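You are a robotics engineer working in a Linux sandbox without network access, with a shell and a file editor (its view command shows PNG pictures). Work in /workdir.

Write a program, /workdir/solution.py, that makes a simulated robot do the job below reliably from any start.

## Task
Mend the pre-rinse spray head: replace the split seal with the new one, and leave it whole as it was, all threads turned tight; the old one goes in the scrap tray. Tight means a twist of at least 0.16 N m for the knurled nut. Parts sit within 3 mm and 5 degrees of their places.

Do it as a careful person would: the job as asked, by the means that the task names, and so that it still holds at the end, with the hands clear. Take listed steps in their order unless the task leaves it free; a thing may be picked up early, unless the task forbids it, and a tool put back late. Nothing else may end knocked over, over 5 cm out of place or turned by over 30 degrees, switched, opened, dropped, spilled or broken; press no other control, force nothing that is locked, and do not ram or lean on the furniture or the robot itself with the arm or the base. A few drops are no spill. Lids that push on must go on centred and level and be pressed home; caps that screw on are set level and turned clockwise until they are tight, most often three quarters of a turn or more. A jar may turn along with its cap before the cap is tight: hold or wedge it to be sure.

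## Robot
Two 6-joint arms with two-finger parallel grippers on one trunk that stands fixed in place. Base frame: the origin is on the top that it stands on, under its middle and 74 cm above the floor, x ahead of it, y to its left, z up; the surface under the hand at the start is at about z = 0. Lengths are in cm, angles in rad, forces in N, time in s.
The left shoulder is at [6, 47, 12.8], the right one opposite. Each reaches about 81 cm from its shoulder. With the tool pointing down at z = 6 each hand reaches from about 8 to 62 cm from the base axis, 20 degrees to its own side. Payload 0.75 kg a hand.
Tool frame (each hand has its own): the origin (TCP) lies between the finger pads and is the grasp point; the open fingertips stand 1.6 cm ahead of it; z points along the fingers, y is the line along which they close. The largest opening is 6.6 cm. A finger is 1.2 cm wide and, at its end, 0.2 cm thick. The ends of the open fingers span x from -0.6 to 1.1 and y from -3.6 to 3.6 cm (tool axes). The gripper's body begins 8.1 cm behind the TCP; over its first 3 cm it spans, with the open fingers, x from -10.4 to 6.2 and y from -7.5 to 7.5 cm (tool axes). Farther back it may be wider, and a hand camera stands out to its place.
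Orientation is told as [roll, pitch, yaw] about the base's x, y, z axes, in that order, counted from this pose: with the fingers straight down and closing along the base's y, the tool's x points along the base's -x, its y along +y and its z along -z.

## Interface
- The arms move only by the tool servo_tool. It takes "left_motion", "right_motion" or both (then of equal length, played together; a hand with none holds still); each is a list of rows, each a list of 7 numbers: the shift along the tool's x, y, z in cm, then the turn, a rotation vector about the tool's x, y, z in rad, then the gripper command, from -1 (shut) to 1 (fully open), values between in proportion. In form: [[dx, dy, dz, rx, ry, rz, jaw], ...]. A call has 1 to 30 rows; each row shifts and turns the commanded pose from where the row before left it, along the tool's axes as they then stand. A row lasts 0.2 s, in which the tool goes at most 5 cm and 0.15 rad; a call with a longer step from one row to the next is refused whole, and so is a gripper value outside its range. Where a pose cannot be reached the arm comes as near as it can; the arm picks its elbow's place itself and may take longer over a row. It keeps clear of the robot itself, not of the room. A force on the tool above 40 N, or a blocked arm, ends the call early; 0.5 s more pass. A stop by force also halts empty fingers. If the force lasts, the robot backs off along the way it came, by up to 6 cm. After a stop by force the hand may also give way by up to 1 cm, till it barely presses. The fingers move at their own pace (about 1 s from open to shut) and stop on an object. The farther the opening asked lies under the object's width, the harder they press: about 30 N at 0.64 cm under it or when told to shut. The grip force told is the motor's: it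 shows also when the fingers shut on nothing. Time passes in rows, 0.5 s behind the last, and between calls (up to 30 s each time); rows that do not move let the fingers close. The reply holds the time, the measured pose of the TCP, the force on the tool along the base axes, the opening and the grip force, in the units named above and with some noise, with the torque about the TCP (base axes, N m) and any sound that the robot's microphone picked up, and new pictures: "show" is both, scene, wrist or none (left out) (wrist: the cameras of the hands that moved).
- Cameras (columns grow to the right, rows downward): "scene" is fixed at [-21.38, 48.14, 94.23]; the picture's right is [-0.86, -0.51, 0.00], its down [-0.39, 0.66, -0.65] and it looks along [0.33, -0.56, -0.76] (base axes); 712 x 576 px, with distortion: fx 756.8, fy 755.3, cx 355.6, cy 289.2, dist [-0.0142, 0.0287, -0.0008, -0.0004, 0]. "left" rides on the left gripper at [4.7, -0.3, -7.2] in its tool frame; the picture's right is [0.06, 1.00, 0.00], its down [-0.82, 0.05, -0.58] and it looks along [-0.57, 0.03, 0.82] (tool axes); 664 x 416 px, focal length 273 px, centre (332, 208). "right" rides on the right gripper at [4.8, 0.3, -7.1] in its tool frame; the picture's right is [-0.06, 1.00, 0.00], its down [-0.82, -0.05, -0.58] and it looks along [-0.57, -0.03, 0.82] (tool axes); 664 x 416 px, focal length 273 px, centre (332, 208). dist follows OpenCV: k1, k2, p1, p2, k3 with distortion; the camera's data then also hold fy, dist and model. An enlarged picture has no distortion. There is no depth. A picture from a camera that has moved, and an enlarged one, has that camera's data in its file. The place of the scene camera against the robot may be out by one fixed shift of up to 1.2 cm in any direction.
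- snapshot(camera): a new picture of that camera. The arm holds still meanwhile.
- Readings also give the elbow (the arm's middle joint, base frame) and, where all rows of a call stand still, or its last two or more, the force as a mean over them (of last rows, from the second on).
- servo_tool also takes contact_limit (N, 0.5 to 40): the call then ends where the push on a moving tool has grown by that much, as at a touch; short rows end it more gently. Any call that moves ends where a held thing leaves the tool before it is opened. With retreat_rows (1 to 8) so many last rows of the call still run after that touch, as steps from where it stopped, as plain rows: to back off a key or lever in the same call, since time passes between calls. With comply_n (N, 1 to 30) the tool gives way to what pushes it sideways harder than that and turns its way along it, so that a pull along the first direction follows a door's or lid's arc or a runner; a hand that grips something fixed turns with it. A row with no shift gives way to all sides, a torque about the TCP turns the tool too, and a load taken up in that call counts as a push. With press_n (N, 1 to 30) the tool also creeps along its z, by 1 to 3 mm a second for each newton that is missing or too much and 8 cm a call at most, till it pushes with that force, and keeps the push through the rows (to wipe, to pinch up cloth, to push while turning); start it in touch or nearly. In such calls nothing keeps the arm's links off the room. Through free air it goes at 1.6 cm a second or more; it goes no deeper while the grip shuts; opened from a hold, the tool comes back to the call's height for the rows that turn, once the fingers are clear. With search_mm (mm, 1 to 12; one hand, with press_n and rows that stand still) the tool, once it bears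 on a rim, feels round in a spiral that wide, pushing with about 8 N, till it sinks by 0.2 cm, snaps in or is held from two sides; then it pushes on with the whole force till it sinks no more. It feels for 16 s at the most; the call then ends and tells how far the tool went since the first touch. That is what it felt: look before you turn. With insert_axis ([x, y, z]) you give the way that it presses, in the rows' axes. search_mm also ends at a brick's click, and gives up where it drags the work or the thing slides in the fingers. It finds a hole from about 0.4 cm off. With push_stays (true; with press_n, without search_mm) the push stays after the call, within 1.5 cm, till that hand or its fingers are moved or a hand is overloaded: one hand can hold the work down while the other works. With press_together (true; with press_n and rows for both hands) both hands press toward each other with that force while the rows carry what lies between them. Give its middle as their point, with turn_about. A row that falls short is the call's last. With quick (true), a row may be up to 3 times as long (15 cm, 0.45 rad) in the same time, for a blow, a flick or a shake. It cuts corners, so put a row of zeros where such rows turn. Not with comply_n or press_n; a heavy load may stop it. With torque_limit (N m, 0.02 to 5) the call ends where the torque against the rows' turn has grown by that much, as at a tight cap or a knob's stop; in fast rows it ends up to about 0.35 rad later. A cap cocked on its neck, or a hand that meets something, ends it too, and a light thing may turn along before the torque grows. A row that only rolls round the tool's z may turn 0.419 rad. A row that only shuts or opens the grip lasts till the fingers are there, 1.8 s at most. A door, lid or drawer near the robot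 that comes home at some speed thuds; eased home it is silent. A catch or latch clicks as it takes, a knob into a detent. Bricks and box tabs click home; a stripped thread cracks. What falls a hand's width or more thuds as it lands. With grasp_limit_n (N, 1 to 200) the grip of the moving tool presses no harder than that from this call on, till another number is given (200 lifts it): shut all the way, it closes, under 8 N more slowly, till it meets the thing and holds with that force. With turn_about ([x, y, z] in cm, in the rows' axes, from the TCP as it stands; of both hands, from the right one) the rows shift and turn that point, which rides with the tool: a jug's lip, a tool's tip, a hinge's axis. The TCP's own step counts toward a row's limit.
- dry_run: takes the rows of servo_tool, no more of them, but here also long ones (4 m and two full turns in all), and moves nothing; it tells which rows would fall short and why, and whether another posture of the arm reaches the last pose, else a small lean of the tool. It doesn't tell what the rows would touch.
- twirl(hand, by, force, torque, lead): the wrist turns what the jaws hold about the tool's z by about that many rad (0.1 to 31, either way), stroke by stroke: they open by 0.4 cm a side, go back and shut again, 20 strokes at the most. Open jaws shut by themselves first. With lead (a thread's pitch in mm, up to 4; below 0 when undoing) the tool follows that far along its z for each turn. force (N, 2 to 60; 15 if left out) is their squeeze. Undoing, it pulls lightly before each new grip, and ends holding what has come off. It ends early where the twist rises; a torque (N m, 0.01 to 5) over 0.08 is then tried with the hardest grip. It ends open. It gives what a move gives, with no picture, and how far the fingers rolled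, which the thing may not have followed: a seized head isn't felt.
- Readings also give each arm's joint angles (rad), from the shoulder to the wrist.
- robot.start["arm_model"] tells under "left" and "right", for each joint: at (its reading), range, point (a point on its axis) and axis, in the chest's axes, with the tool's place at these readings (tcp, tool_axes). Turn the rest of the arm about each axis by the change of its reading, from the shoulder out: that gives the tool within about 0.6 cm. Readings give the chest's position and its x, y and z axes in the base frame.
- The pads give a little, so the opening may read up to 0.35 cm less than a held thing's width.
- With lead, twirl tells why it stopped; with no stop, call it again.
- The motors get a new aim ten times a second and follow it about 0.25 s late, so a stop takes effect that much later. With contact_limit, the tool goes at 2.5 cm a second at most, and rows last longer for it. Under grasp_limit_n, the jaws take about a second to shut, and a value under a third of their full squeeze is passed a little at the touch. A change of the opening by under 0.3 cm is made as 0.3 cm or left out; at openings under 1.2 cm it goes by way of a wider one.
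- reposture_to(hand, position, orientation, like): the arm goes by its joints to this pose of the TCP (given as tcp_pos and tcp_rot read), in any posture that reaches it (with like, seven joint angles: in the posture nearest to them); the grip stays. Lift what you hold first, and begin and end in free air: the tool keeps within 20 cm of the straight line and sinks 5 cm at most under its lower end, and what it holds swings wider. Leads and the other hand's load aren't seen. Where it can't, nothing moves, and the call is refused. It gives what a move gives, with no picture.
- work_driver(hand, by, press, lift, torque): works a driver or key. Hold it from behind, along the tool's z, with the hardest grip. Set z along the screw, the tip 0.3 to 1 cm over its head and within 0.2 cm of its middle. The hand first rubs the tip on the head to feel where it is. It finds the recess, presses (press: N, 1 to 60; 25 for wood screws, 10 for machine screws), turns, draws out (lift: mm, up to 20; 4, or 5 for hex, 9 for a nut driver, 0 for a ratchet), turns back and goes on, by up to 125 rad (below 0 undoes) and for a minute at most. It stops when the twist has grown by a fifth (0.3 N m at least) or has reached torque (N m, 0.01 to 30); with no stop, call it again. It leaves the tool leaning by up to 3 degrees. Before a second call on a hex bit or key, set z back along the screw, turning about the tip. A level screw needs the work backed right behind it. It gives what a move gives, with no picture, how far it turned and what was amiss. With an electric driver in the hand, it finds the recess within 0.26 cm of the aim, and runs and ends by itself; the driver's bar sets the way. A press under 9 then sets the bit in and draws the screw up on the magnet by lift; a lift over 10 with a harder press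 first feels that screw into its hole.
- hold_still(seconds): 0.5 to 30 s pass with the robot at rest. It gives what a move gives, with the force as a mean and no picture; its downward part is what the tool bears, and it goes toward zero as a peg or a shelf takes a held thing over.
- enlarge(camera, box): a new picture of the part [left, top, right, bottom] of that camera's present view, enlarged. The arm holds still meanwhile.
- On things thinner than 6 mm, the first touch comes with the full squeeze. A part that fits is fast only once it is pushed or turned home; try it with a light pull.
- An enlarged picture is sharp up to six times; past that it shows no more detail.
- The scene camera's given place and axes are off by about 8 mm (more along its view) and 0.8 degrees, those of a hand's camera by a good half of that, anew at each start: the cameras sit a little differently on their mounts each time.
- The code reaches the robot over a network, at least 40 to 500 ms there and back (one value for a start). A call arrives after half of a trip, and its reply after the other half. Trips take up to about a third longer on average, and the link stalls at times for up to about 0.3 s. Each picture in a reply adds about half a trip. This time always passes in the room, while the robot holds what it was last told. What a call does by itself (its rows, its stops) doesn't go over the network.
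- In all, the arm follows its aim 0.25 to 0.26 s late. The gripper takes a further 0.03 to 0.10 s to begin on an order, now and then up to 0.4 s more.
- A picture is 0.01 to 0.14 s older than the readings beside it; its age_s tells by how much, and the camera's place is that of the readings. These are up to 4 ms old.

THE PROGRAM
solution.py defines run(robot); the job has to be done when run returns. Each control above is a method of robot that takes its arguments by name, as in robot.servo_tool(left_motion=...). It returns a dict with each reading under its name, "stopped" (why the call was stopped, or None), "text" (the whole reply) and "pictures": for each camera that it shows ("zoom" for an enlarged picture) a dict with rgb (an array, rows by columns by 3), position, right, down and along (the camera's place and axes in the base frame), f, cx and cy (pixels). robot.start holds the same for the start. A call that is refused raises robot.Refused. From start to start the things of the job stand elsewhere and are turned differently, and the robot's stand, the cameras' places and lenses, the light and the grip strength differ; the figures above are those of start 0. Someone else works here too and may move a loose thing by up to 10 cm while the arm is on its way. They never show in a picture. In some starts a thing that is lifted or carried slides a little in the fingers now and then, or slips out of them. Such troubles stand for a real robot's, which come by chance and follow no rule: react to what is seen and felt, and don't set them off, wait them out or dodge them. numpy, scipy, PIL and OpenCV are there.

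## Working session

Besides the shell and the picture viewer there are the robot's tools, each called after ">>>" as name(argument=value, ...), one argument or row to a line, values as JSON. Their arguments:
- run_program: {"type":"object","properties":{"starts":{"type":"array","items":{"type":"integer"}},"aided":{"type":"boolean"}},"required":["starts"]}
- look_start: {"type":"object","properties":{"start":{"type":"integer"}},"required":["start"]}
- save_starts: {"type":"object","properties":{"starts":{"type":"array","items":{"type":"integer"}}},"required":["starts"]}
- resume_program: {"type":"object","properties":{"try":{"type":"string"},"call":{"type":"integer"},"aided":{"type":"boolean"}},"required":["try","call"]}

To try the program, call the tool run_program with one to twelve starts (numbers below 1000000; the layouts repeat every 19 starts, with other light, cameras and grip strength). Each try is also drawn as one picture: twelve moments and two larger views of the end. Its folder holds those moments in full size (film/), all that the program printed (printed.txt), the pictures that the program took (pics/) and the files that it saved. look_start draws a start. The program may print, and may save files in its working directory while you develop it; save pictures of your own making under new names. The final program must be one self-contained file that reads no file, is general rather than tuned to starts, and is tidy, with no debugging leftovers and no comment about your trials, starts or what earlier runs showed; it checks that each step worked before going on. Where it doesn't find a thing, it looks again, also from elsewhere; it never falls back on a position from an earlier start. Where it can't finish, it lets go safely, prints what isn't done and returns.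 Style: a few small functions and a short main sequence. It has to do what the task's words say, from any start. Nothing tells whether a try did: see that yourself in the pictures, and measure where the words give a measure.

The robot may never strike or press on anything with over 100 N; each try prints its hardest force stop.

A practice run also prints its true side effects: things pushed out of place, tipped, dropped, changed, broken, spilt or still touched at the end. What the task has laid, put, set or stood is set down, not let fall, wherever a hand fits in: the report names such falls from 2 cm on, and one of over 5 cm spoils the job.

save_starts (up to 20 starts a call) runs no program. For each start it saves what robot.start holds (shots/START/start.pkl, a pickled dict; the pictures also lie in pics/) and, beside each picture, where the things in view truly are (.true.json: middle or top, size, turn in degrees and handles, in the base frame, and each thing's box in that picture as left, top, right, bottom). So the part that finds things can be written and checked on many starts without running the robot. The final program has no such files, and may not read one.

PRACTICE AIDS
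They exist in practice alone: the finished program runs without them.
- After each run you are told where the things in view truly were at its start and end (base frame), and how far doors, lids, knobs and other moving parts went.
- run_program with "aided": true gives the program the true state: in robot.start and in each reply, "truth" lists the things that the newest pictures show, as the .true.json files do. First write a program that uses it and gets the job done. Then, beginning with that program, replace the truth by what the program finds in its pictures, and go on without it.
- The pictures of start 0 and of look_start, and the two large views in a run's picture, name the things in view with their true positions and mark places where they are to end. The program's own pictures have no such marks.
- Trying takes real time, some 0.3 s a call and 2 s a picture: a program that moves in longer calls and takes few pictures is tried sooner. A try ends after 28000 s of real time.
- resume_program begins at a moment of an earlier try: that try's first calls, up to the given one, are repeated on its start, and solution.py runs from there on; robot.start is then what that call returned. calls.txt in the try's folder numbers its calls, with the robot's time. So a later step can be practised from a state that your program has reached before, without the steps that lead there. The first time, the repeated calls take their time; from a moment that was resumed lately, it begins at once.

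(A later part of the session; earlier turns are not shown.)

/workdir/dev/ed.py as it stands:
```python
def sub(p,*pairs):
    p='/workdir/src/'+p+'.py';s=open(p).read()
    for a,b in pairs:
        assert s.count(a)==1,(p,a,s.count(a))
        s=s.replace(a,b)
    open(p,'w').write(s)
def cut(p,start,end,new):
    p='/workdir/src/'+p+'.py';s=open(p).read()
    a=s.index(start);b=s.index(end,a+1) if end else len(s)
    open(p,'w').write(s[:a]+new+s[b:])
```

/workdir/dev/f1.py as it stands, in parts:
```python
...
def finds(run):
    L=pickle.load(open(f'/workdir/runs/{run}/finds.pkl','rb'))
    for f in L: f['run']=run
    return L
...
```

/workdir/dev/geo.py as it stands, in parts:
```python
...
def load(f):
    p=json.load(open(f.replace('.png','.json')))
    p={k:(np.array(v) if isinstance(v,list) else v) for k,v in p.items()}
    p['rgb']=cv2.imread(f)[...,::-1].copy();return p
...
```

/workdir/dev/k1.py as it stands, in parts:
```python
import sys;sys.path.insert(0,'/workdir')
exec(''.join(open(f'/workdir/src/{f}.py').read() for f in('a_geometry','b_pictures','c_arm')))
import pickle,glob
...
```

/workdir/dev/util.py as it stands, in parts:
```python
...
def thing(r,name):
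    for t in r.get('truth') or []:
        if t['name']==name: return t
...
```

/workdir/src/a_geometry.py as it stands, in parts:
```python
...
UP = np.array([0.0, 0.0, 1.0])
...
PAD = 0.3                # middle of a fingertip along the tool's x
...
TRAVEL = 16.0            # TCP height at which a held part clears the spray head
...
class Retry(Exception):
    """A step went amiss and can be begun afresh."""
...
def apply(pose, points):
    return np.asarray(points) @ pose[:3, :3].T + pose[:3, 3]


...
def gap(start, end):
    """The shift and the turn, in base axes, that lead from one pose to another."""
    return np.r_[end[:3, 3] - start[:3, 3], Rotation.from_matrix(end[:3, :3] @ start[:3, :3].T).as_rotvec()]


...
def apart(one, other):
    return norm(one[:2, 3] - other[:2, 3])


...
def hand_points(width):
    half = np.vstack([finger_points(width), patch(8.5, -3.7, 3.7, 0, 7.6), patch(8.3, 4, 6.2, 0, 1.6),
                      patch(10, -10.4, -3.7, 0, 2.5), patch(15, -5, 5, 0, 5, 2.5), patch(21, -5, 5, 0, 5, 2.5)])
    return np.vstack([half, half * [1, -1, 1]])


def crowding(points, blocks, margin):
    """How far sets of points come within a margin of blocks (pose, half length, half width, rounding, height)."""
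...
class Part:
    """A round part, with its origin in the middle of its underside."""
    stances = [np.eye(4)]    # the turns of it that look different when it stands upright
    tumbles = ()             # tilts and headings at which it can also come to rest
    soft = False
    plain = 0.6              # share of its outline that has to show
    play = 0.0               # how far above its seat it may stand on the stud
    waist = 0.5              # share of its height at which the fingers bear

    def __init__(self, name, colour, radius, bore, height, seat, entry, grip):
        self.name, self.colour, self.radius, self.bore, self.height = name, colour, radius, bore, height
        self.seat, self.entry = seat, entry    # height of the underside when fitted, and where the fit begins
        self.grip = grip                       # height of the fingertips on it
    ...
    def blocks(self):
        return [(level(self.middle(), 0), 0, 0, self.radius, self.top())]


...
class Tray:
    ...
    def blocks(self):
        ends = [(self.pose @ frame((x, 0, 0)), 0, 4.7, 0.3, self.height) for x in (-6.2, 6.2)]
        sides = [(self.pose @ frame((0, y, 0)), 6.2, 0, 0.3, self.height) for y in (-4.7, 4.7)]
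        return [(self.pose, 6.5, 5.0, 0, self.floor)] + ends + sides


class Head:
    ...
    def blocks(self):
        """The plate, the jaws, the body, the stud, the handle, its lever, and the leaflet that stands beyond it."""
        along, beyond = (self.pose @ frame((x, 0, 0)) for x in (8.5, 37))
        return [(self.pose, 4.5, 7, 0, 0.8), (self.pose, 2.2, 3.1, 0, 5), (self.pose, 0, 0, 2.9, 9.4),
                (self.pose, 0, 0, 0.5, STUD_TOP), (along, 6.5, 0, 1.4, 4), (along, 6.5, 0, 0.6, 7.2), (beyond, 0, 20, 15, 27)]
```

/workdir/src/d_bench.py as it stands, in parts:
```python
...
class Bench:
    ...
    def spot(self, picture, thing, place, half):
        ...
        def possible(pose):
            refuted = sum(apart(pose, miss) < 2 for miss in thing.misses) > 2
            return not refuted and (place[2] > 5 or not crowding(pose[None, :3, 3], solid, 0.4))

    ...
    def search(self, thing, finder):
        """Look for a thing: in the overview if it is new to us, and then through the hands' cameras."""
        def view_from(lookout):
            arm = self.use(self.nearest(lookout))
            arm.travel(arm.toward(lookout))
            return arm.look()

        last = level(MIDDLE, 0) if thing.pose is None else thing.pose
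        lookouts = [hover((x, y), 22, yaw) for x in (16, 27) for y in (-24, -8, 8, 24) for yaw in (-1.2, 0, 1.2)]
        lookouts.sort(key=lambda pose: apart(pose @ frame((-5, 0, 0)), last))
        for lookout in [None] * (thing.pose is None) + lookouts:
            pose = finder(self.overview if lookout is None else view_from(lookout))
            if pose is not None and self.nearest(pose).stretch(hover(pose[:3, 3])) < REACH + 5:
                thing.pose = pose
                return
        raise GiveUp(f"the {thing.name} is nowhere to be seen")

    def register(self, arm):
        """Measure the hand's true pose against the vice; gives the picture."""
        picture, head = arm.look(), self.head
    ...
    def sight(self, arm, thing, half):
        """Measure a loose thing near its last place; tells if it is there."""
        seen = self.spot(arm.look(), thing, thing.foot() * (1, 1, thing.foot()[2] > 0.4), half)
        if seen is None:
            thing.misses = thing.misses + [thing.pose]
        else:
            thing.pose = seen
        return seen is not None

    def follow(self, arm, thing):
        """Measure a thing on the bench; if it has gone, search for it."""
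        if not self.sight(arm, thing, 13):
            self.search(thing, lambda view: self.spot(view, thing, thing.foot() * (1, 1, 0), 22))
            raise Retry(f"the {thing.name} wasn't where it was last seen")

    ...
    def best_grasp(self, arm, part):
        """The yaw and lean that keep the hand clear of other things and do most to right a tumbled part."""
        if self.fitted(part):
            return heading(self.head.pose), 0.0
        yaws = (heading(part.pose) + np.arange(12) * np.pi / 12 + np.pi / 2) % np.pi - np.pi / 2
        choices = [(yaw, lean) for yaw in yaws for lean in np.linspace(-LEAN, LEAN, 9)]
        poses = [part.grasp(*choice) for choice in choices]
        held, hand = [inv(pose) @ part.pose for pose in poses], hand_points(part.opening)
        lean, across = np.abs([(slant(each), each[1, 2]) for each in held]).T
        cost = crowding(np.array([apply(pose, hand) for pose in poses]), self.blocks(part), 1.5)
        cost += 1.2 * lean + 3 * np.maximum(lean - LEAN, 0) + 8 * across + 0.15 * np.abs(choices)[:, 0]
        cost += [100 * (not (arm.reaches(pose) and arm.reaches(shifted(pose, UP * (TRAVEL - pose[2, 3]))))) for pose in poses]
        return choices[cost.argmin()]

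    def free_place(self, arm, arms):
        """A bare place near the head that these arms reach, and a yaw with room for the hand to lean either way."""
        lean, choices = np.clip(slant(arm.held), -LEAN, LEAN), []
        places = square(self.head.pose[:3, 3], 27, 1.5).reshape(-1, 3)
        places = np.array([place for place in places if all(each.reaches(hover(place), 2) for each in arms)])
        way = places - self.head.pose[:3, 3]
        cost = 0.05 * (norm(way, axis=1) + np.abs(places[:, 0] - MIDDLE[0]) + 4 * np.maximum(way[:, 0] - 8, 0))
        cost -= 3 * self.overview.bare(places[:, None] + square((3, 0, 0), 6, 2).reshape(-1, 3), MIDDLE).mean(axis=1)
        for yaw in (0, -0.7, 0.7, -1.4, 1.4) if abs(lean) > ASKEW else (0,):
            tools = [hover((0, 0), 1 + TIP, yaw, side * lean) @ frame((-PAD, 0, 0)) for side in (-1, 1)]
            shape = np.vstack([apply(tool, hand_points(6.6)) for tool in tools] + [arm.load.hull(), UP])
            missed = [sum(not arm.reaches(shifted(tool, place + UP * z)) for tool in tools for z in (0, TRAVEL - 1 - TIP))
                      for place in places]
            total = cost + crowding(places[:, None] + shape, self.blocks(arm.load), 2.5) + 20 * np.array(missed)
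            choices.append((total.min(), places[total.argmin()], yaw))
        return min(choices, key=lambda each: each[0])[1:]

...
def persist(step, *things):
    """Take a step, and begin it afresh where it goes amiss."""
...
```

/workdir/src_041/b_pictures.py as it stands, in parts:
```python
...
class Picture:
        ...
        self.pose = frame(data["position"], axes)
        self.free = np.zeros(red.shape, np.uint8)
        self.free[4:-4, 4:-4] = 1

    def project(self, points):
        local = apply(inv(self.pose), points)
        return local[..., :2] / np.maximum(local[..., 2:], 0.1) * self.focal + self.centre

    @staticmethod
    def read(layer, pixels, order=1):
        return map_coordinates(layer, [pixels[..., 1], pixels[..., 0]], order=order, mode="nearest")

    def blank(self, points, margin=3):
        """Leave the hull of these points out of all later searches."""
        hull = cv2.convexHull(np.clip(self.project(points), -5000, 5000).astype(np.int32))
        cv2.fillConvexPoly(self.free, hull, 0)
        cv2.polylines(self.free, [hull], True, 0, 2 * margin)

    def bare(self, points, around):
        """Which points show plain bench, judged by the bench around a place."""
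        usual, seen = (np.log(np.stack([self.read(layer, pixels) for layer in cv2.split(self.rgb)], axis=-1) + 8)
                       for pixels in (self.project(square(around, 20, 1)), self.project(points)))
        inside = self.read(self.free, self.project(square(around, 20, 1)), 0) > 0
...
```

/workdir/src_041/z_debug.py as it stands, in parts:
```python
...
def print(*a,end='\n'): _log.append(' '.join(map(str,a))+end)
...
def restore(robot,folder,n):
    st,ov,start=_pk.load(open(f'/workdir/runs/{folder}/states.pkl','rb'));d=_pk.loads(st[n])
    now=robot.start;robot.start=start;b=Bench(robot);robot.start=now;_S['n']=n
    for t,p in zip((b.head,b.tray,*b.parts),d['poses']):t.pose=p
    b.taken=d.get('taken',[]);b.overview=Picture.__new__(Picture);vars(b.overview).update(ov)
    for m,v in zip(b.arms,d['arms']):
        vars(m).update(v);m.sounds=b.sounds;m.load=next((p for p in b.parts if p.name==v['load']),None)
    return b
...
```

>>> run_program(
  starts=[43,51,52,53,54,55,56,57,58,59,60,61],
  aided=true,
)

```text
start 43: the program ran to its end; ended at 820 s after 506 calls; force stops 0; side effects: none; picture: runs/043_start43/film.png
truly, at the start (base frame, cm): new seal middle [11.9, -28.9, 0.5], turned 62.0 degrees; spray face middle [12.5, -8.0, 8.4], turned -90.0 degrees; bumper ring middle [12.5, -8.0, 7.7], turned -90.0 degrees; knurled nut middle [12.5, -8.0, 9.9], turned -90.0 degrees; spray scrap top [15.2, 8.3, 0.4], turned -104.0 degrees; tap spares box middle [51.5, -54.0, 5.0], turned -95.0 degrees
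truly, at the end (base frame, cm): new seal middle [11.9, -28.9, 0.5], turned 62.0 degrees; spray face middle [14.1, -21.5, 0.5], turned -91.0 degrees; bumper ring middle [20.2, -30.6, 1.7], turned -91.0 degrees; knurled nut middle [20.2, -21.7, 1.1], turned 143.0 degrees; split seal middle [29.2, -4.5, 0.5], turned -107.0 degrees; spray scrap top [15.2, 8.3, 0.4], turned -104.0 degrees; tap spares box middle [51.5, -54.0, 5.0], turned -95.0 degrees
Again, since the split seal is no longer under the hand.
Again, since the split seal wasn't where it was last seen.
Stopped, since the split seal is nowhere to be seen. Not done: scrap the split s

start 51: the program ran to its end; ended at 1144 s after 795 calls; force stops 0; side effects: none; picture: runs/043_start51/film.png
truly, at the start (base frame, cm): new seal middle [13.5, -11.2, 0.5], turned -158.0 degrees; spray face middle [32.5, -8.0, 8.4], turned -90.0 degrees; bumper ring middle [32.5, -8.0, 7.7], turned -90.0 degrees; knurled nut middle [32.5, -8.0, 9.9], turned -90.0 degrees; spray scrap top [22.9, 5.4, 0.4], turned -120.0 degrees; scrap tray middle [22.9, 5.4, 1.3], turned -120.0 degrees; leaflet middle [59.5, -14.4, 13.3], turned -107.0 degrees
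truly, at the end (base frame, cm): spray face middle [32.5, -8.0, 8.4], turned -97.0 degrees; bumper ring middle [32.5, -8.0, 7.7], turned -101.0 degrees; knurled nut middle [32.5, -8.0, 9.9], turned 38.0 degrees; split seal middle [22.8, 5.5, 0.9], turned -96.0 degrees; spray scrap top [22.9, 5.4, 0.4], turned -120.0 degrees
Again, since the spray face slipped out of the fingers.
Again, since the scrap tray wasn't where it was last seen.
The spray head is mended.

start 52: the program ran to its end; ended at 946 s after 746 calls; force stops 0; side effects: none; picture: runs/043_start52/film.png
truly, at the start (base frame, cm): new seal middle [12.7, -9.2, 0.5], turned 152.0 degrees; spray face middle [22.5, 2.0, 8.4], turned -90.0 degrees; bumper ring middle [22.5, 2.0, 7.7], turned -90.0 degrees; knurled nut middle [22.5, 2.0, 9.9], turned -90.0 degrees; spray scrap top [19.7, 31.0, 0.4], turned -116.0 degrees; leaflet middle [56.7, 3.6, 13.3], turned -87.0 degrees; scrap tray middle [19.7, 31.0, 1.3], turned -116.0 degrees
truly, at the end (base frame, cm): spray face middle [22.5, 2.0, 8.4], turned -97.0 degrees; bumper ring middle [22.5, 2.0, 7.7], turned -52.0 degrees; knurled nut middle [22.5, 2.0, 9.9], turned 98.0 degrees; split seal middle [19.5, 31.1, 0.9], turned -90.0 degrees; spray scrap top [19.7, 31.0, 0.4], turned -116.0 degrees; scrap tray middle [19.7, 31.0, 1.3], turned -116.0 degrees; tap spares box middle [61.5, -44.0, 5.0], turned -95.0 degrees
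Again, since the bumper ring is no longer under the hand.
The spray head is mended.

start 53: the program ran to its end; ended at 1218 s after 779 calls; force stops 0; side effects: none; picture: runs/043_start53/film.png
truly, at the start (base frame, cm): new seal middle [12.0, -19.2, 0.5], turned -101.0 degrees; spray face middle [17.5, -8.0, 8.4], turned -90.0 degrees; bumper ring middle [17.5, -8.0, 7.7], turned -90.0 degrees; knurled nut middle [17.5, -8.0, 9.9], turned -90.0 degrees; spray scrap top [24.5, 8.8, 0.4], turned -62.0 degrees; scrap tray middle [24.5, 8.8, 1.3], turned -62.0 degrees; leaflet middle [52.5, -15.8, 13.3], turned -105.0 degrees; tap spares box middle [56.5, -54.0, 5.0], turned -95.0 degrees
truly, at the end (base frame, cm): spray face middle [17.5, -8.1, 8.4], turned -101.0 degrees; bumper ring middle [17.5, -8.0, 7.7], turned -87.0 degrees; knurled nut middle [17.5, -8.0, 9.9], turned 47.0 degrees; split seal middle [24.5, 8.9, 0.9], turned -77.0 degrees; spray scrap top [24.5, 8.8, 0.4], turned -62.0 degrees; tap spares box middle [56.5, -54.0, 5.0], turned -95.0 degrees; leaflet middle [52.5, -15.8, 13.3], turned -105.0 degrees
Again, since the spray face is no longer under the hand.
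The spray head is mended.

start 54: the program ran to its end; ended at 1097 s after 703 calls; force stops 0; side effects: none; picture: runs/043_start54/film.png
truly, at the start (base frame, cm): new seal middle [33.6, 8.1, 0.5], turned 70.0 degrees; spray face middle [22.5, 2.0, 8.4], turned -90.0 degrees; bumper ring middle [22.5, 2.0, 7.7], turned -90.0 degrees; knurled nut middle [22.5, 2.0, 9.9], turned -90.0 degrees; spray scrap top [10.4, 15.5, 0.4], turned -88.0 degrees; scrap tray middle [10.4, 15.5, 1.3], turned -88.0 degrees; leaflet middle [59.7, 12.5, 13.3], turned -97.0 degrees
truly, at the end (base frame, cm): spray face middle [22.5, 2.1, 8.4], turned -97.0 degrees; bumper ring middle [22.5, 2.0, 7.7], turned -92.0 degrees; knurled nut middle [22.5, 2.0, 9.9], turned 101.0 degrees; split seal middle [9.2, 15.5, 0.9], turned -90.0 degrees; spray scrap top [10.4, 15.5, 0.4], turned -88.0 degrees; tap spares box middle [61.5, -44.0, 5.0], turned -95.0 degrees
The spray head is mended.

start 55: the program ran to its end; ended at 910 s after 743 calls; force stops 0; side effects: none; picture: runs/043_start55/film.png
truly, at the start (base frame, cm): new seal middle [7.6, -13.5, 0.5], turned 163.0 degrees; spray face middle [12.5, 7.0, 8.4], turned -90.0 degrees; bumper ring middle [12.5, 7.0, 7.7], turned -90.0 degrees; knurled nut middle [12.5, 7.0, 9.9], turned -90.0 degrees; spray scrap top [11.9, 25.7, 0.4], turned -106.0 degrees; leaflet middle [44.4, 13.4, 13.3], turned -104.0 degrees; tap spares box middle [51.5, -39.0, 5.0], turned -95.0 degrees; scrap tray middle [11.9, 25.7, 1.3], turned -106.0 degrees
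truly, at the end (base frame, cm): spray face middle [12.5, 7.0, 8.4], turned -89.0 degrees; bumper ring middle [12.5, 7.0, 7.7], turned -89.0 degrees; knurled nut middle [12.5, 7.0, 9.9], turned 82.0 degrees; split seal middle [9.5, 26.4, 0.9], turned -77.0 degrees; spray scrap top [11.9, 25.7, 0.4], turned -106.0 degrees; tap spares box middle [51.5, -39.0, 5.0], turned -95.0 degrees; scrap tray middle [11.9, 25.7, 1.3], turned -106.0 degrees; leaflet middle [44.4, 13.4, 13.3], turned -104.0 degrees
Again, since the spray face is no longer under the hand.
The spray head is mended.

start 56: the program ran to its end; ended at 897 s after 737 calls; force stops 0; side effects: none; picture: runs/043_start56/film.png
truly, at the start (base frame, cm): new seal middle [16.0, -20.8, 0.5], turned 78.0 degrees; spray face middle [22.5, -13.0, 8.4], turned -90.0 degrees; bumper ring middle [22.5, -13.0, 7.7], turned -90.0 degrees; knurled nut middle [22.5, -13.0, 9.9], turned -90.0 degrees; spray scrap top [20.6, 10.9, 0.4], turned -56.0 degrees; leaflet middle [62.2, -6.6, 13.3], turned -89.0 degrees; tap spares box middle [61.5, -59.0, 5.0], turned -95.0 degrees
truly, at the end (base frame, cm): spray face middle [22.5, -13.1, 8.4], turned -87.0 degrees; bumper ring middle [22.5, -13.0, 7.7], turned -87.0 degrees; knurled nut middle [22.5, -13.0, 9.9], turned 96.0 degrees; split seal middle [20.5, 11.0, 0.9], turned -104.0 degrees; spray scrap top [20.6, 10.9, 0.4], turned -56.0 degrees; tap spares box middle [61.5, -59.0, 5.0], turned -95.0 degrees
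Again, since the new seal sits askew in the fingers.
The spray head is mended.

start 57: the program ran to its end; ended at 858 s after 692 calls; force stops 0; side effects: none; picture: runs/043_start57/film.png
truly, at the start (base frame, cm): new seal middle [6.5, -14.9, 0.5], turned -117.0 degrees; spray face middle [17.5, -8.0, 8.4], turned -90.0 degrees; bumper ring middle [17.5, -8.0, 7.7], turned -90.0 degrees; knurled nut middle [17.5, -8.0, 9.9], turned -90.0 degrees; spray scrap top [15.1, 6.9, 0.4], turned -110.0 degrees; leaflet middle [53.6, -8.1, 13.3], turned -86.0 degrees; tap spares box middle [56.5, -54.0, 5.0], turned -95.0 degrees
truly, at the end (base frame, cm): spray face middle [17.5, -8.0, 8.4], turned -98.0 degrees; bumper ring middle [17.5, -8.0, 7.7], turned -90.0 degrees; knurled nut middle [17.5, -8.0, 9.9], turned 54.0 degrees; split seal middle [15.1, 6.8, 0.9], turned -78.0 degrees; spray scrap top [15.1, 6.8, 0.4], turned -110.0 degrees; tap spares box middle [56.5, -54.0, 5.0], turned -95.0 degrees
The spray head is mended.

start 58: the program ran to its end; ended at 506 s after 382 calls; force stops 12, the hardest at 56 N; side effects: none; picture: runs/043_start58/film.png
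truly, at the start (base frame, cm): new seal middle [10.2, -14.7, 0.5], turned 115.0 degrees; spray face middle [12.5, 7.0, 8.4], turned -90.0 degrees; bumper ring middle [12.5, 7.0, 7.7], turned -90.0 degrees; knurled nut middle [12.5, 7.0, 9.9], turned -90.0 degrees; tap spares box middle [51.5, -39.0, 5.0], turned -95.0 degrees; leaflet middle [45.2, 11.0, 13.3], turned -106.0 degrees
truly, at the end (base frame, cm): new seal middle [10.2, -14.7, 0.5], turned 115.0 degrees; spray face middle [-10.1, 11.7, 0.5], turned -90.0 degrees; bumper ring middle [20.0, 26.4, 1.7], turned -90.0 degrees; knurled nut middle [19.9, 17.4, 1.1], turned 150.0 degrees; split seal middle [20.6, -7.6, 0.5], turned -91.0 degrees; tap spares box middle [51.5, -39.0, 5.0], turned -95.0 degrees; scrap tray middle [3.6, 24.9, 1.3], turned -74.0 degrees; leaflet middle [45.2, 11.0, 13.3], turned -106.0 degrees
Again, since stopped in row 2 (right hand): the force on the tool passed its lim
Again, since stopped in row 1 (right hand): the force on the tool passed its lim
Stopped, since the same step went amiss again and again. Not done: scrap the spl

start 59: the program ran to its end; ended at 964 s after 690 calls; force stops 0; side effects: none; picture: runs/043_start59/film.png
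truly, at the start (base frame, cm): new seal middle [14.7, -24.7, 0.5], turned 139.0 degrees; spray face middle [12.5, -8.0, 8.4], turned -90.0 degrees; bumper ring middle [12.5, -8.0, 7.7], turned -90.0 degrees; knurled nut middle [12.5, -8.0, 9.9], turned -90.0 degrees; spray scrap top [16.7, 8.6, 0.4], turned -112.0 degrees; tap spares box middle [51.5, -54.0, 5.0], turned -95.0 degrees
truly, at the end (base frame, cm): spray face middle [12.4, -8.0, 8.4], turned -94.0 degrees; bumper ring middle [12.5, -8.0, 7.7], turned -97.0 degrees; knurled nut middle [12.5, -8.0, 9.9], turned 95.0 degrees; split seal middle [16.5, 8.7, 0.9], turned -61.0 degrees; spray scrap top [16.7, 8.6, 0.4], turned -112.0 degrees; tap spares box middle [51.5, -54.0, 5.0], turned -95.0 degrees
The spray head is mended.

start 60: the program ran to its end; ended at 1265 s after 777 calls; force stops 0; side effects: none; picture: runs/043_start60/film.png
truly, at the start (base frame, cm): new seal middle [25.4, -6.5, 0.5], turned 41.0 degrees; spray face middle [17.5, -3.0, 8.4], turned -90.0 degrees; bumper ring middle [17.5, -3.0, 7.7], turned -90.0 degrees; knurled nut middle [17.5, -3.0, 9.9], turned -90.0 degrees; spray scrap top [13.7, 11.7, 0.4], turned -74.0 degrees; leaflet middle [46.2, -8.4, 13.3], turned -75.0 degrees; scrap tray middle [13.7, 11.7, 1.3], turned -74.0 degrees
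truly, at the end (base frame, cm): spray face middle [17.6, -3.0, 8.4], turned -94.0 degrees; bumper ring middle [17.5, -3.0, 7.7], turned -91.0 degrees; knurled nut middle [17.5, -3.0, 9.9], turned 43.0 degrees; split seal middle [13.8, 11.6, 0.9], turned -80.0 degrees; spray scrap top [13.7, 11.7, 0.4], turned -74.0 degrees; tap spares box middle [56.5, -49.0, 5.0], turned -95.0 degrees
The spray head is mended.

start 61: the program ran to its end; ended at 1056 s after 791 calls; force stops 1, the hardest at 40 N; side effects: none; picture: runs/043_start61/film.png
truly, at the start (base frame, cm): new seal middle [30.7, -15.0, 0.5], turned 177.0 degrees; spray face middle [22.5, 7.0, 8.4], turned -90.0 degrees; bumper ring middle [22.5, 7.0, 7.7], turned -90.0 degrees; knurled nut middle [22.5, 7.0, 9.9], turned -90.0 degrees; spray scrap top [27.4, 20.9, 0.4], turned -109.0 degrees; scrap tray middle [27.4, 20.9, 1.3], turned -109.0 degrees; leaflet middle [55.2, -4.4, 13.3], turned -99.0 degrees
truly, at the end (base frame, cm): spray face middle [22.6, 6.9, 8.4], turned -93.0 degrees; bumper ring middle [22.5, 7.0, 7.7], turned -90.0 degrees; knurled nut middle [22.5, 7.0, 9.9], turned 99.0 degrees; split seal middle [27.2, 21.1, 0.9], turned -99.0 degrees; spray scrap top [27.5, 20.8, 0.4], turned -109.0 degrees; scrap tray middle [27.5, 20.8, 1.3], turned -109.0 degrees; tap spares box middle [61.5, -39.0, 5.0], turned -95.0 degrees
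Again, since stopped in row 1 (left hand): the force on the tool passed its limi
The spray head is mended.
```

```bash
cd /workdir && grep -n "lay_down right split" -A75 runs/043_start43/log.txt | cut -c1-170 | head -90
```

```text
67:  lay_down right split seal [274 401s]
68-   place [23.1 -0.4  0. ] 0
69-   held split seal 0.86 [0.21 0.01 2.42] [ 0.04 -1.26] w 1.68 bel [22.91 -0.43 14.07]  true [22.9, 0.9, 14.2] tilt 1
70-   creep False [-0.03 -0.01 -0.12] F [-4.7, -12.7, 1.6]
71-  find left split seal [297 434s]
72-   grasp [-0.78  0.  ]
73-   sight split seal True 1.0 [23.29 -0.79 -0.56] tilt 0.3 0.0 z 16.0  true [23.1, 0.9, 0.5] tilt 0
74-  pick left split seal [302 443s]
75-   grasp [-0.79  0.  ]
76-   sight split seal False 0.0 [23.29 -0.79 -0.56] tilt 0.3 0.0 z 5.2  true [29.2, -4.5, 0.5] tilt 0
77-Again, since the split seal is no longer under the hand.
78-  find left split seal [307 450s]
79-   grasp [-0.79  0.  ]
80-   sight split seal True 1.0 [29.61 -6.2  -0.58] tilt 0.3 0.0 z 16.2  true [29.2, -4.5, 0.5] tilt 0
81-  find right split seal [314 462s]
82-   grasp [ 0.79 -0.51]
83-   sight split seal False 0.56 [29.61 -6.2  -0.58] tilt 0.3 0.0 z 15.8  true [29.2, -4.5, 0.5] tilt 0
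84-Again, since the split seal wasn't where it was last seen.
85-  find right split seal [322 475s]
86-   grasp [ 0.79 -0.51]
87-   sight split seal False 0.58 [29.21 -5.87 -0.67] tilt 0.1 0.0 z 16.1  true [29.2, -4.5, 0.5] tilt 0
88-Again, since the split seal wasn't where it was last seen.
89-  find right split seal [328 485s]
90-   grasp [ 0.79 -0.51]
91-   sight split seal False 0.58 [29.19 -5.86 -0.64] tilt 0.2 0.0 z 16.0  true [29.2, -4.5, 0.5] tilt 0
92-Again, since the split seal wasn't where it was last seen.
93-  find left split seal [410 643s]
94-   grasp [1.35 0.  ]
95-   sight split seal False 0.34 [20.07 10.07 -0.77] tilt 26.4 2.0 z 16.0 
96-Stopped, since the split seal is nowhere to be seen. Not done: scrap the split seal, fit the new seal, fit the spray face, fit the bumper ring, fit and tighten the nut
```

```bash
cd /workdir && awk '/STOP/{c++} c<3' runs/043_start58/log.txt | tail -75 | cut -c1-190
```

```text
   reg 0.96 err [ 0.08 -0.69  0.22  0.85  2.48  2.28] z 13.6
(-0.10) (-0.08) (0.02) (-0.01) (0.10) (0.10) (0.18) (0.19) (0.23) (0.23) (0.25) (0.28) (0.37) (0.45) (0.49) (0.47)   find left knurled nut [181 288s]
   reg 0.94 err [ 0.03 -0.69  0.22  0.89  2.4   2.1 ] z 16.3
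   reg 0.93 err [ 0.08 -0.69  0.23  0.91  2.5   2.22] z 14.4
   fitted knurled nut True 0.98 [-0.05  0.    0.64  0.2   0.9  -0.02]
  pick left knurled nut [186 292s]
   reg 0.96 err [ 0.08 -0.65  0.23  0.8   2.48  2.28] z 13.8
   creep False [ 0.04  0.07 -0.02] F [-1.5, 10.6, -1.1]
   shut 2.41 33.0
   creep False [ 0.01 -0.06  0.04] F [2.3, -12.5, -1.3]
  lay_down left knurled nut [202 305s]
   place [20.2 16.3  0. ] 0
   held knurled nut 1.0 [ 0.29 -0.05  2.28] [1.38 3.36] w 2.41 bel [19.79 16.42 14.64]  true [19.6, 17.5, 14.8] tilt 4
   creep False [-0.04  0.02 -0.13] F [-4.9, 8.6, -0.8]
  find left knurled nut [215 319s]
   grasp [1.04 0.  ]
   sight knurled nut True 1.0 [20.22 16.44 -0.47] tilt 0.2 0.0 z 16.4  true [19.9, 17.4, 1.1] tilt 0
  find left bumper ring [219 325s]
   reg 0.97 err [ 0.04 -0.7   0.27  0.82  2.44  2.03] z 15.9
   reg 0.94 err [ 0.08 -0.66  0.25  0.72  2.52  2.18] z 14.3
   fitted bumper ring True 0.99 [-0.04  0.01 -0.04 -0.08 -0.42  0.  ]
  pick left bumper ring [225 332s]
   reg 0.95 err [ 0.12 -0.67  0.21  0.79  2.48  2.43] z 11.5
   creep False [-0.08  0.09 -0.12] F [-1.5, 9.9, 0.0]
   shut 5.74 32.6
   SOUND [240 344s] ['pop']
   creep False [ 0.04 -0.02  0.01] F [1.1, -4.7, -3.4]
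  lay_down left bumper ring [247 350s]
   place [20.2 25.3  0. ] 0
   held bumper ring 1.0 [ 0.28 -0.1   3.05] [0.76 3.49] w 5.74 bel [19.83 25.56 14.53]  true [19.8, 26.7, 14.5] tilt 3
   creep False [-0.01 -0.06 -0.12] F [-9.5, 6.8, 10.3]
  find left bumper ring [262 366s]
   grasp [0.53 0.  ]
   sight bumper ring True 1.0 [20.21 25.28  0.01] tilt 0.9 0.0 z 16.1  true [20.0, 26.4, 1.7] tilt 0
  find left spray face [265 370s]
   reg 0.95 err [ 0.05 -0.67  0.23  0.92  2.5   2.09] z 16.1
   reg 0.96 err [ 0.1  -0.65  0.24  0.76  2.57  2.21] z 14.2
   fitted spray face True 1.0 [-0.02 -0.03  0.01 -0.05 -0.21 29.98]
  pick left spray face [271 377s]
   reg 0.96 err [ 0.13 -0.72  0.21  0.95  2.4   2.54] z 11.0
   creep False [-0.02  0.04  0.02] F [-3.4, 12.5, -1.2]
   shut 4.59 32.9
   creep False [-0.01 -0.03  0.05] F [-0.2, -4.9, -5.4]
  lay_down left spray face [288 392s]
   place [-9.8 10.3  0. ] 0
   held spray face 1.0 [ 0.29 -0.01  2.05] [0.63 1.54] w 4.59 bel [-10.14  10.25  14.63]  true [-10.3, 11.6, 14.7] tilt 2
   creep False [ 0.01  0.03 -0.08] F [3.5, 6.0, 1.6]
  find left spray face [304 410s]
   sight spray face True 0.88 [-9.86 10.28 -0.01] tilt 0.2 45.0 z 16.3  true [-10.1, 11.7, 0.5] tilt 0
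  find right split seal [311 421s]
   reg 0.96 err [ 1.17 -2.55 -0.19 -4.85 -2.22 -1.66] z 15.9
   reg 0.96 err [ 1.18 -2.55 -0.18 -4.9  -2.1  -1.39] z 13.9
   fitted split seal True 0.96 [0. 0. 0. 0. 0. 0.]
  pick right split seal [318 430s]
   reg 0.95 err [ 1.21 -2.51 -0.17 -4.9  -2.04 -1.13] z 10.0
   creep False [0.01 0.05 0.06] F [-0.8, -8.4, 0.7]
   shut 3.48 33.7
   creep False [-0.02 -0.01 -0.06] F [0.0, 6.4, -4.3]
  put_in_tray right split seal [339 447s]
   STOP
     [338 446s] right 1 rows [ 0.03  0.05 -0.6  -0.01 -0.   -0.  ] jaw -1.00 -> [11.79, 8.35, 13.17] F [2.4, 21.3, 2.6] w 1.7 
     [339 447s] right 1 rows [-0.    0.02 -0.15 -0.   -0.   -0.  ] jaw -1.00 -> [11.78, 8.34, 13.2] F [0.0, 6.4, -4.3] w 1.7 
     [340 448s] right 2 rows [ 0.07  0.72 -3.16 -0.01 -0.   -0.  ] jaw -1.00 -> [11.8, 8.48, 18.3] F [-1.9, -20.1, -6.8] w 1.7 
     [341 453s] right 20 rows [-39.54 -40.7   -7.28   0.06   0.01   0.01] jaw -1.00 -> [52.22, -31.54, 18.44] F [-15.4, -3.8, -5.7] w 1.7 
     [342 454s] right 2 rows [-2.62 -0.16  2.46  0.06 -0.1  -0.02] jaw -1.00 -> [52.66, -31.69, 18.13] F [8.6, 3.1, 8.1] w 1.7 stopped in row 2 (right hand): the force on the tool passed its
Again, since stopped in row 2 (right hand): the force on the tool passed its limit at 40 N (the readings are from after the stop); the commanded pose is now the measured one.
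  put_in_tray right split seal [343 455s]
   STOP
     [339 447s] right 1 rows [-0.    0.02 -0.15 -0.   -0.   -0.  ] jaw -1.00 -> [11.78, 8.34, 13.2] F [0.0, 6.4, -4.3] w 1.7 
     [340 448s] right 2 rows [ 0.07  0.72 -3.16 -0.01 -0.   -0.  ] jaw -1.00 -> [11.8, 8.48, 18.3] F [-1.9, -20.1, -6.8] w 1.7 
     [341 453s] right 20 rows [-39.54 -40.7   -7.28   0.06   0.01   0.01] jaw -1.00 -> [52.22, -31.54, 18.44] F [-15.4, -3.8, -5.7] w 1.7 
     [342 454s] right 2 rows [-2.62 -0.16  2.46  0.06 -0.1  -0.02] jaw -1.00 -> [52.66, -31.69, 18.13] F [8.6, 3.1, 8.1] w 1.7 stopped in row 2 (right hand): the force on the tool passed its
     [344 456s] right 2 rows [-2.13  0.13  2.19  0.03 -0.09 -0.03] jaw -1.00 -> [52.79, -31.67, 17.95] F [8.7, 2.7, 7.6] w 1.7 stopped in row 2 (right hand): the force on the tool passed its
Again, since stopped in row 2 (right hand): the force on the tool passed its limit at 47 N (the readings are from after the stop); the commanded pose is now the measured one.
  put_in_tray right split seal [345 458s]
```

View /workdir/runs/043_start58/film.png

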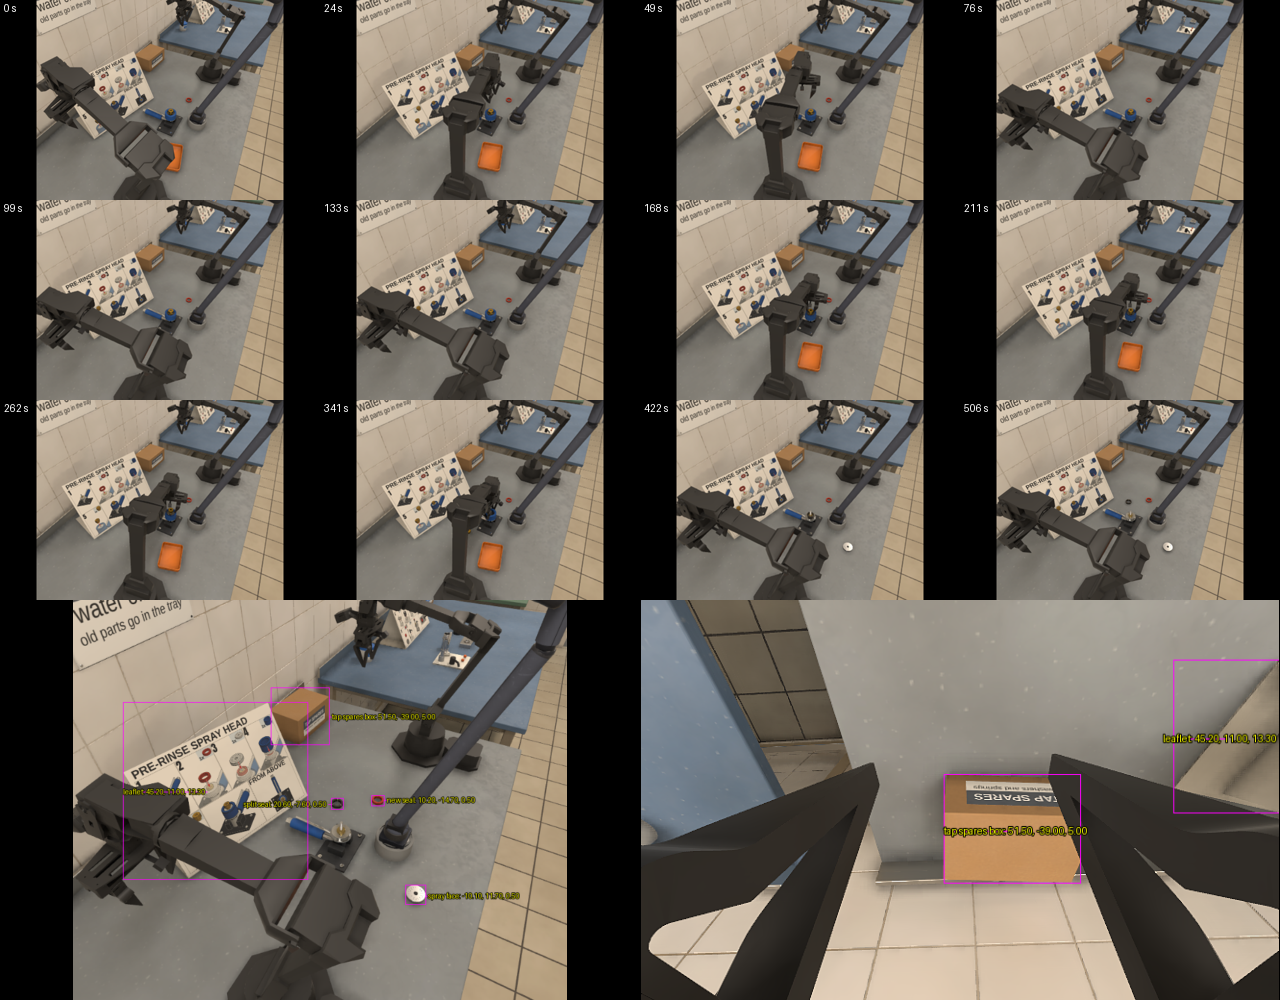

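```bash
cd /workdir && cat dev/f7.py && python3 - <<'E'
import pickle
f=pickle.load(open('/workdir/runs/043_start43/finds.pkl','rb'))
print([(x['n'],x['result'] is not None) for x in f if x['name']=='split seal' and x['n']>300])
E
```

```text
from dev.f1 import *
import sys
# f7 RUN NAME N... : crops with the candidate fits
run,name=sys.argv[1:3];ns=list(map(int,sys.argv[3:]));ims=[];lab=[]
for f in finds(run):
    if name in f['name'] and (not ns or any(abs(f['n']-n)<=1 for n in ns)):
        p=pic(f);t=things[f['name']];t.squash=f['squash'];around,half,rests=f['args'];sp=(f['spread'] or [(0.3,0.015)])[0]
        G=p.guesses(t,around,half,t.rests if rests else None)
        fits=[(s,)+p.fit(t.outline,g,(0.5,*sp,0.2),(5,4,3,2,2)) for s,g in G[:4]]
        print(f['n'],f['name'],'res',f['result'] is not None,sp,[(round(s,2),round(m,2),(q[:3,3]-around[:3,3]).round(1),round(np.degrees(tilt_of(q)))) for s,q,m in fits],f['truth'] and (f['truth'][0]['centre'],f['truth'][0].get('tilt')))
        best=max(fits,key=lambda e:e[2])[1] if f['result'] is None and fits else f['result'] if f['result'] is not None else around
        c=apply(around if half<5 else best,UP*t.height/2);R=getattr(t,'radius',6)*2
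        ims+=[crop(p,c,R,size=300),crop(p,c,R,draw(p,t.outline,best,k=3),size=300)];lab+=[f"{f['n']}",'']
sheet(ims[:24],4,lab)
[(302, True), (307, False), (310, True), (319, False), (322, True), (325, False), (328, True), (331, False), (335, False), (338, False), (341, False), (344, False), (349, False), (355, False), (359, False), (363, False), (369, False), (372, False), (375, False), (380, False), (383, False), (389, False), (395, False), (400, False), (405, False), (410, True), (415, False), (418, False), (421, False), (425, False), (429, False), (433, False), (436, False), (439, False), (442, False), (449, False), (454, False), (460, False), (463, False), (468, False), (471, False), (473, False), (479, False), (482, False), (484, False), (488, False), (491, False), (495, False), (498, False), (501, False), (503, False)]
```

```bash
cd /workdir && python3 -m dev.f7 043_start43 "split seal" 310 319 322 331 335 410
```

```text
310 split seal res True (0.3, 0.015) [(np.float32(0.52), np.float64(1.0), array([ 6.3, -5.4, -0.6]), 0), (np.float32(0.35), np.float64(0.09), array([ 2.8, -9.2,  0. ]), 0), (np.float32(0.33), np.float64(0.19), array([-4.9, -9.3,  0.3]), 1), (np.float32(0.29), np.float64(0.12), array([ 4.2, -9.3,  0. ]), 0)] ([29.2, -4.5, 0.5], 0)
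319 split seal res False (0.6, 0.25) [(np.float32(0.37), np.float64(0.36), array([10.2, -9.5, -0.1]), 9), (np.float32(0.27), np.float64(0.39), array([10.2, -8. ,  0. ]), 18), (np.float32(0.26), np.float64(0.42), array([-12.6,   9.1,   0.1]), 15), (np.float32(0.23), np.float64(0.58), array([ 0.1,  0.7, -0.9]), 3)] ([29.2, -4.5, 0.5], 0)
322 split seal res True (0.6, 0.25) [(np.float32(0.42), np.float64(0.47), array([-20.1,  10. ,  -0. ]), 13), (np.float32(0.41), np.float64(1.0), array([-0.3,  0.4, -1.1]), 2), (np.float32(0.29), np.float64(0.3), array([-17.8,   9.8,   0.2]), 23), (np.float32(0.29), np.float64(0.31), array([ 7.2, -9.9, -0.2]), 21)] ([29.2, -4.5, 0.5], 0)
331 split seal res False (0.6, 0.25) [(np.float32(0.38), np.float64(0.39), array([10.8, -9.9, -0. ]), 8), (np.float32(0.26), np.float64(0.44), array([-12.2,   8.7,  -0.1]), 23), (np.float32(0.25), np.float64(0.39), array([10.9, -8.4, -0.1]), 15), (np.float32(0.24), np.float64(0.58), array([ 0.5,  0.4, -0.8]), 1)] ([29.2, -4.5, 0.5], 0)
335 split seal res False (0.6, 0.25) [(np.float32(0.42), np.float64(1.0), array([ 0.1,  0.1, -1. ]), 6), (np.float32(0.37), np.float64(0.5), array([-19.6,   9.7,   0.1]), 14), (np.float32(0.3), np.float64(0.11), array([ 16.3, -11.9,  -0.1]), 11), (np.float32(0.3), np.float64(0.31), array([-17.3,   9.4,   0.1]), 20)] ([29.2, -4.5, 0.5], 0)
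410 split seal res True (0.3, 0.015) [(np.float32(0.3), np.float64(0.92), array([ 0.6, -1.2, -0.3]), 1), (np.float32(0.27), np.float64(0.4), array([-15.2,  16.2,  -0.1]), 0), (np.float32(0.23), np.float64(0.57), array([-9. , 16. , -0.1]), 0), (np.float32(0.23), np.float64(0.19), array([-2.2, -5.9, -0. ]), 0)] ([29.2, -4.5, 0.5], 0)
```

View /workdir/dev/t.png

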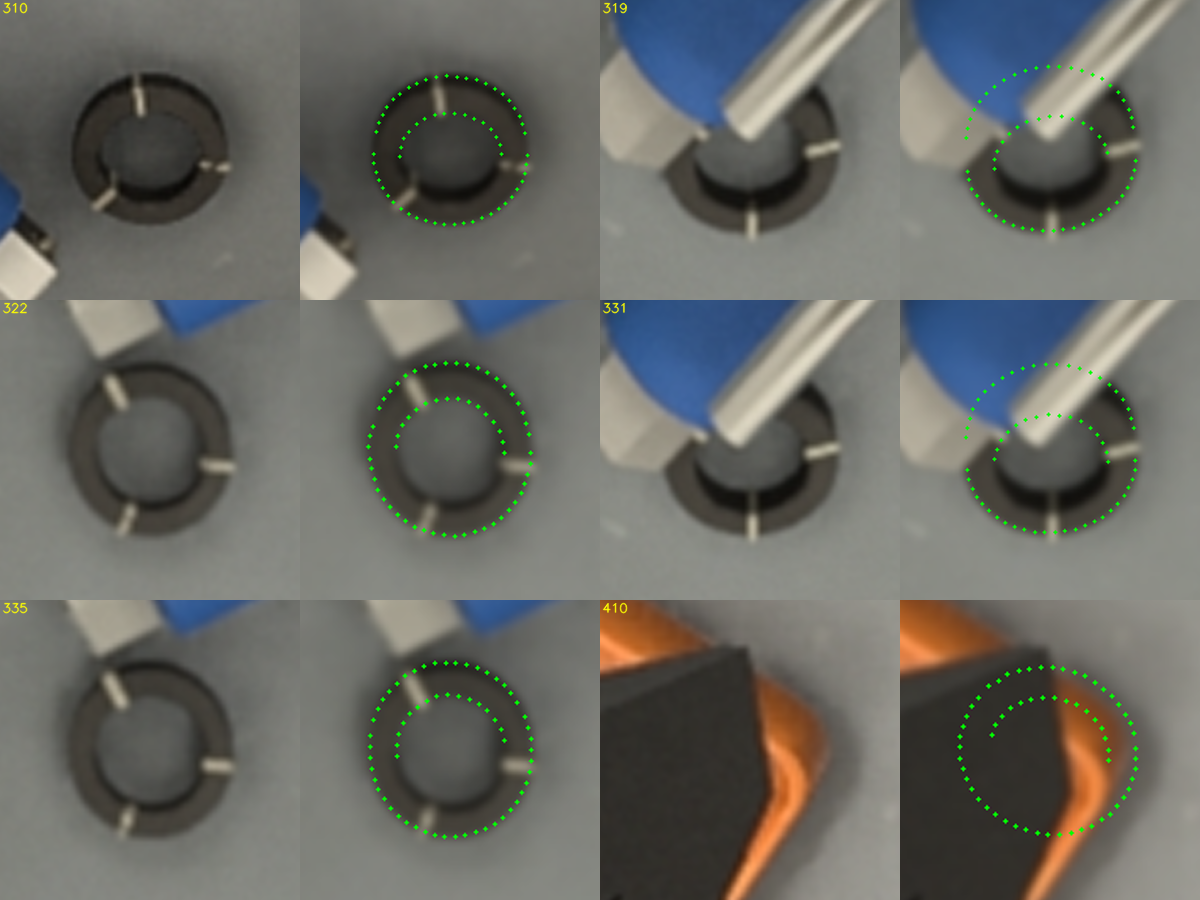

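```bash
cd /workdir && python3 - <<'E'
import sys;sys.path.insert(0,'/workdir/dev')
from ed import *
sub('a_geometry',('''its lever, and the leaflet that stands beyond it."""''','''its lever, and what stands along the wall beyond it."""'''),
("(beyond, 0, 20, 15, 27)","(beyond, 0, 60, 15, 27)"))
sub('d_bench',("refuted = sum(apart(pose, miss) < 2 for miss in thing.misses) > 2","refuted = len(self.missed(thing, pose)) > 3"),
("""            thing.misses = thing.misses + [thing.pose]
""","""            thing.misses = thing.misses + [(thing.pose, arm.pose)]
"""),
("""    def follow(self, arm, thing):
""","""    @staticmethod
    def missed(thing, pose):
        \"\"\"The hand's poses from which a thing was looked for in vain at a pose.\"\"\"
        return [tool for place, tool in thing.misses if apart(place, pose) < 2]

    def follow(self, arm, thing):
"""),
('''"""The yaw and lean that keep the hand clear of other things and do most to right a tumbled part."""''',
 '''"""The yaw and lean that keep the hand and its view clear of other things and do most to right a tumbled part."""'''),
("""        held, hand = [inv(pose) @ part.pose for pose in poses], hand_points(part.opening)
""","""        view = [np.linspace((PAD, 0, 0), arm.mount[:3, 3] - UP * back, 12) for back in (0, TRAVEL)]
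        held, hand = [inv(pose) @ part.pose for pose in poses], np.vstack([hand_points(part.opening), *view])
"""),
("""        cost += [100 * (not""","""        for tool in self.missed(part, part.pose):
            cost += [2 * max(1 - norm(gap(pose, tool)[3:]), 0) for pose in poses]
        cost += [100 * (not"""),
("cost -= 3 * self.overview.bare","cost -= 1.5 * self.overview.bare"),
("""                thing.pose = pose
                return
        raise GiveUp""","""                thing.pose = pose
                return
        if thing.misses:
            thing.misses = []
            raise Retry(f"the {thing.name} may be at a place that was ruled out")
        raise GiveUp"""))
sub('a_geometry',("""    stances = [np.eye(4)]
    pose = None
""","""    stances = [np.eye(4)]
    pose, misses = None, []
"""))
E
dev/mk; cat dev/s2.py
```

```text
1247 solution.py
from dev.off import *
import sys,time
for n in map(int,sys.argv[1:]):
    st=start(n);T=truth(n);p=Picture(st['pictures']['scene']);t0=time.time()
    h=p.find_head(head,ring,MIDDLE,26);s=f'{n} '
    tr=lambda nm:np.array([t for k,t in T.items() if nm in k][0]['centre'][:2]) if any(nm in k for k in T) else np.array([np.nan]*2)
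    s+=f"head {None if h is None else (h[:2,3]-tr('nut')).round(1)} {'' if h is None else np.degrees(heading(h)).round()}"
    for t in (tray,new):
        r=p.find(t,level(MIDDLE,0),34,0.45,0.03);s+=f" | {t.name} {None if r is None else (r[:2,3]-tr(t.name)).round(1)}"
    print(s,round(time.time()-t0,1))
```

```bash
cd /workdir && python3 - <<'E'
import sys;sys.path.insert(0,'/workdir/dev')
from ed import *
sub('d_bench',("""        view = [np.linspace((PAD, 0, 0), arm.mount[:3, 3] - UP * back, 12) for back in (0, TRAVEL)]
        held, hand = [inv(pose) @ part.pose for pose in poses], np.vstack([hand_points(part.opening), *view])
""","""        held, blocks = [inv(pose) @ part.pose for pose in poses], self.blocks(part)
        view = np.vstack([np.linspace((PAD, 0, 0), arm.mount[:3, 3] - UP * back, 16) for back in (0, TRAVEL)])
"""),
("""        cost = crowding(np.array([apply(pose, hand) for pose in poses]), self.blocks(part), 1.5)
""","""        cost = sum(weight * crowding(np.array([apply(pose, shape) for pose in poses]), blocks, 1.5)
                   for weight, shape in ((1, hand_points(part.opening)), (0.3, view)))
"""))
E
cat > dev/t_43.py <<'E'

def trial(robot):
    b=restore(robot,'043_start43',314)
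    b.old.misses=[]
    persist(b.bring,b.old,b.tray)
E
dev/mk dev/t_43.py
```

```text
1253 solution.py
```

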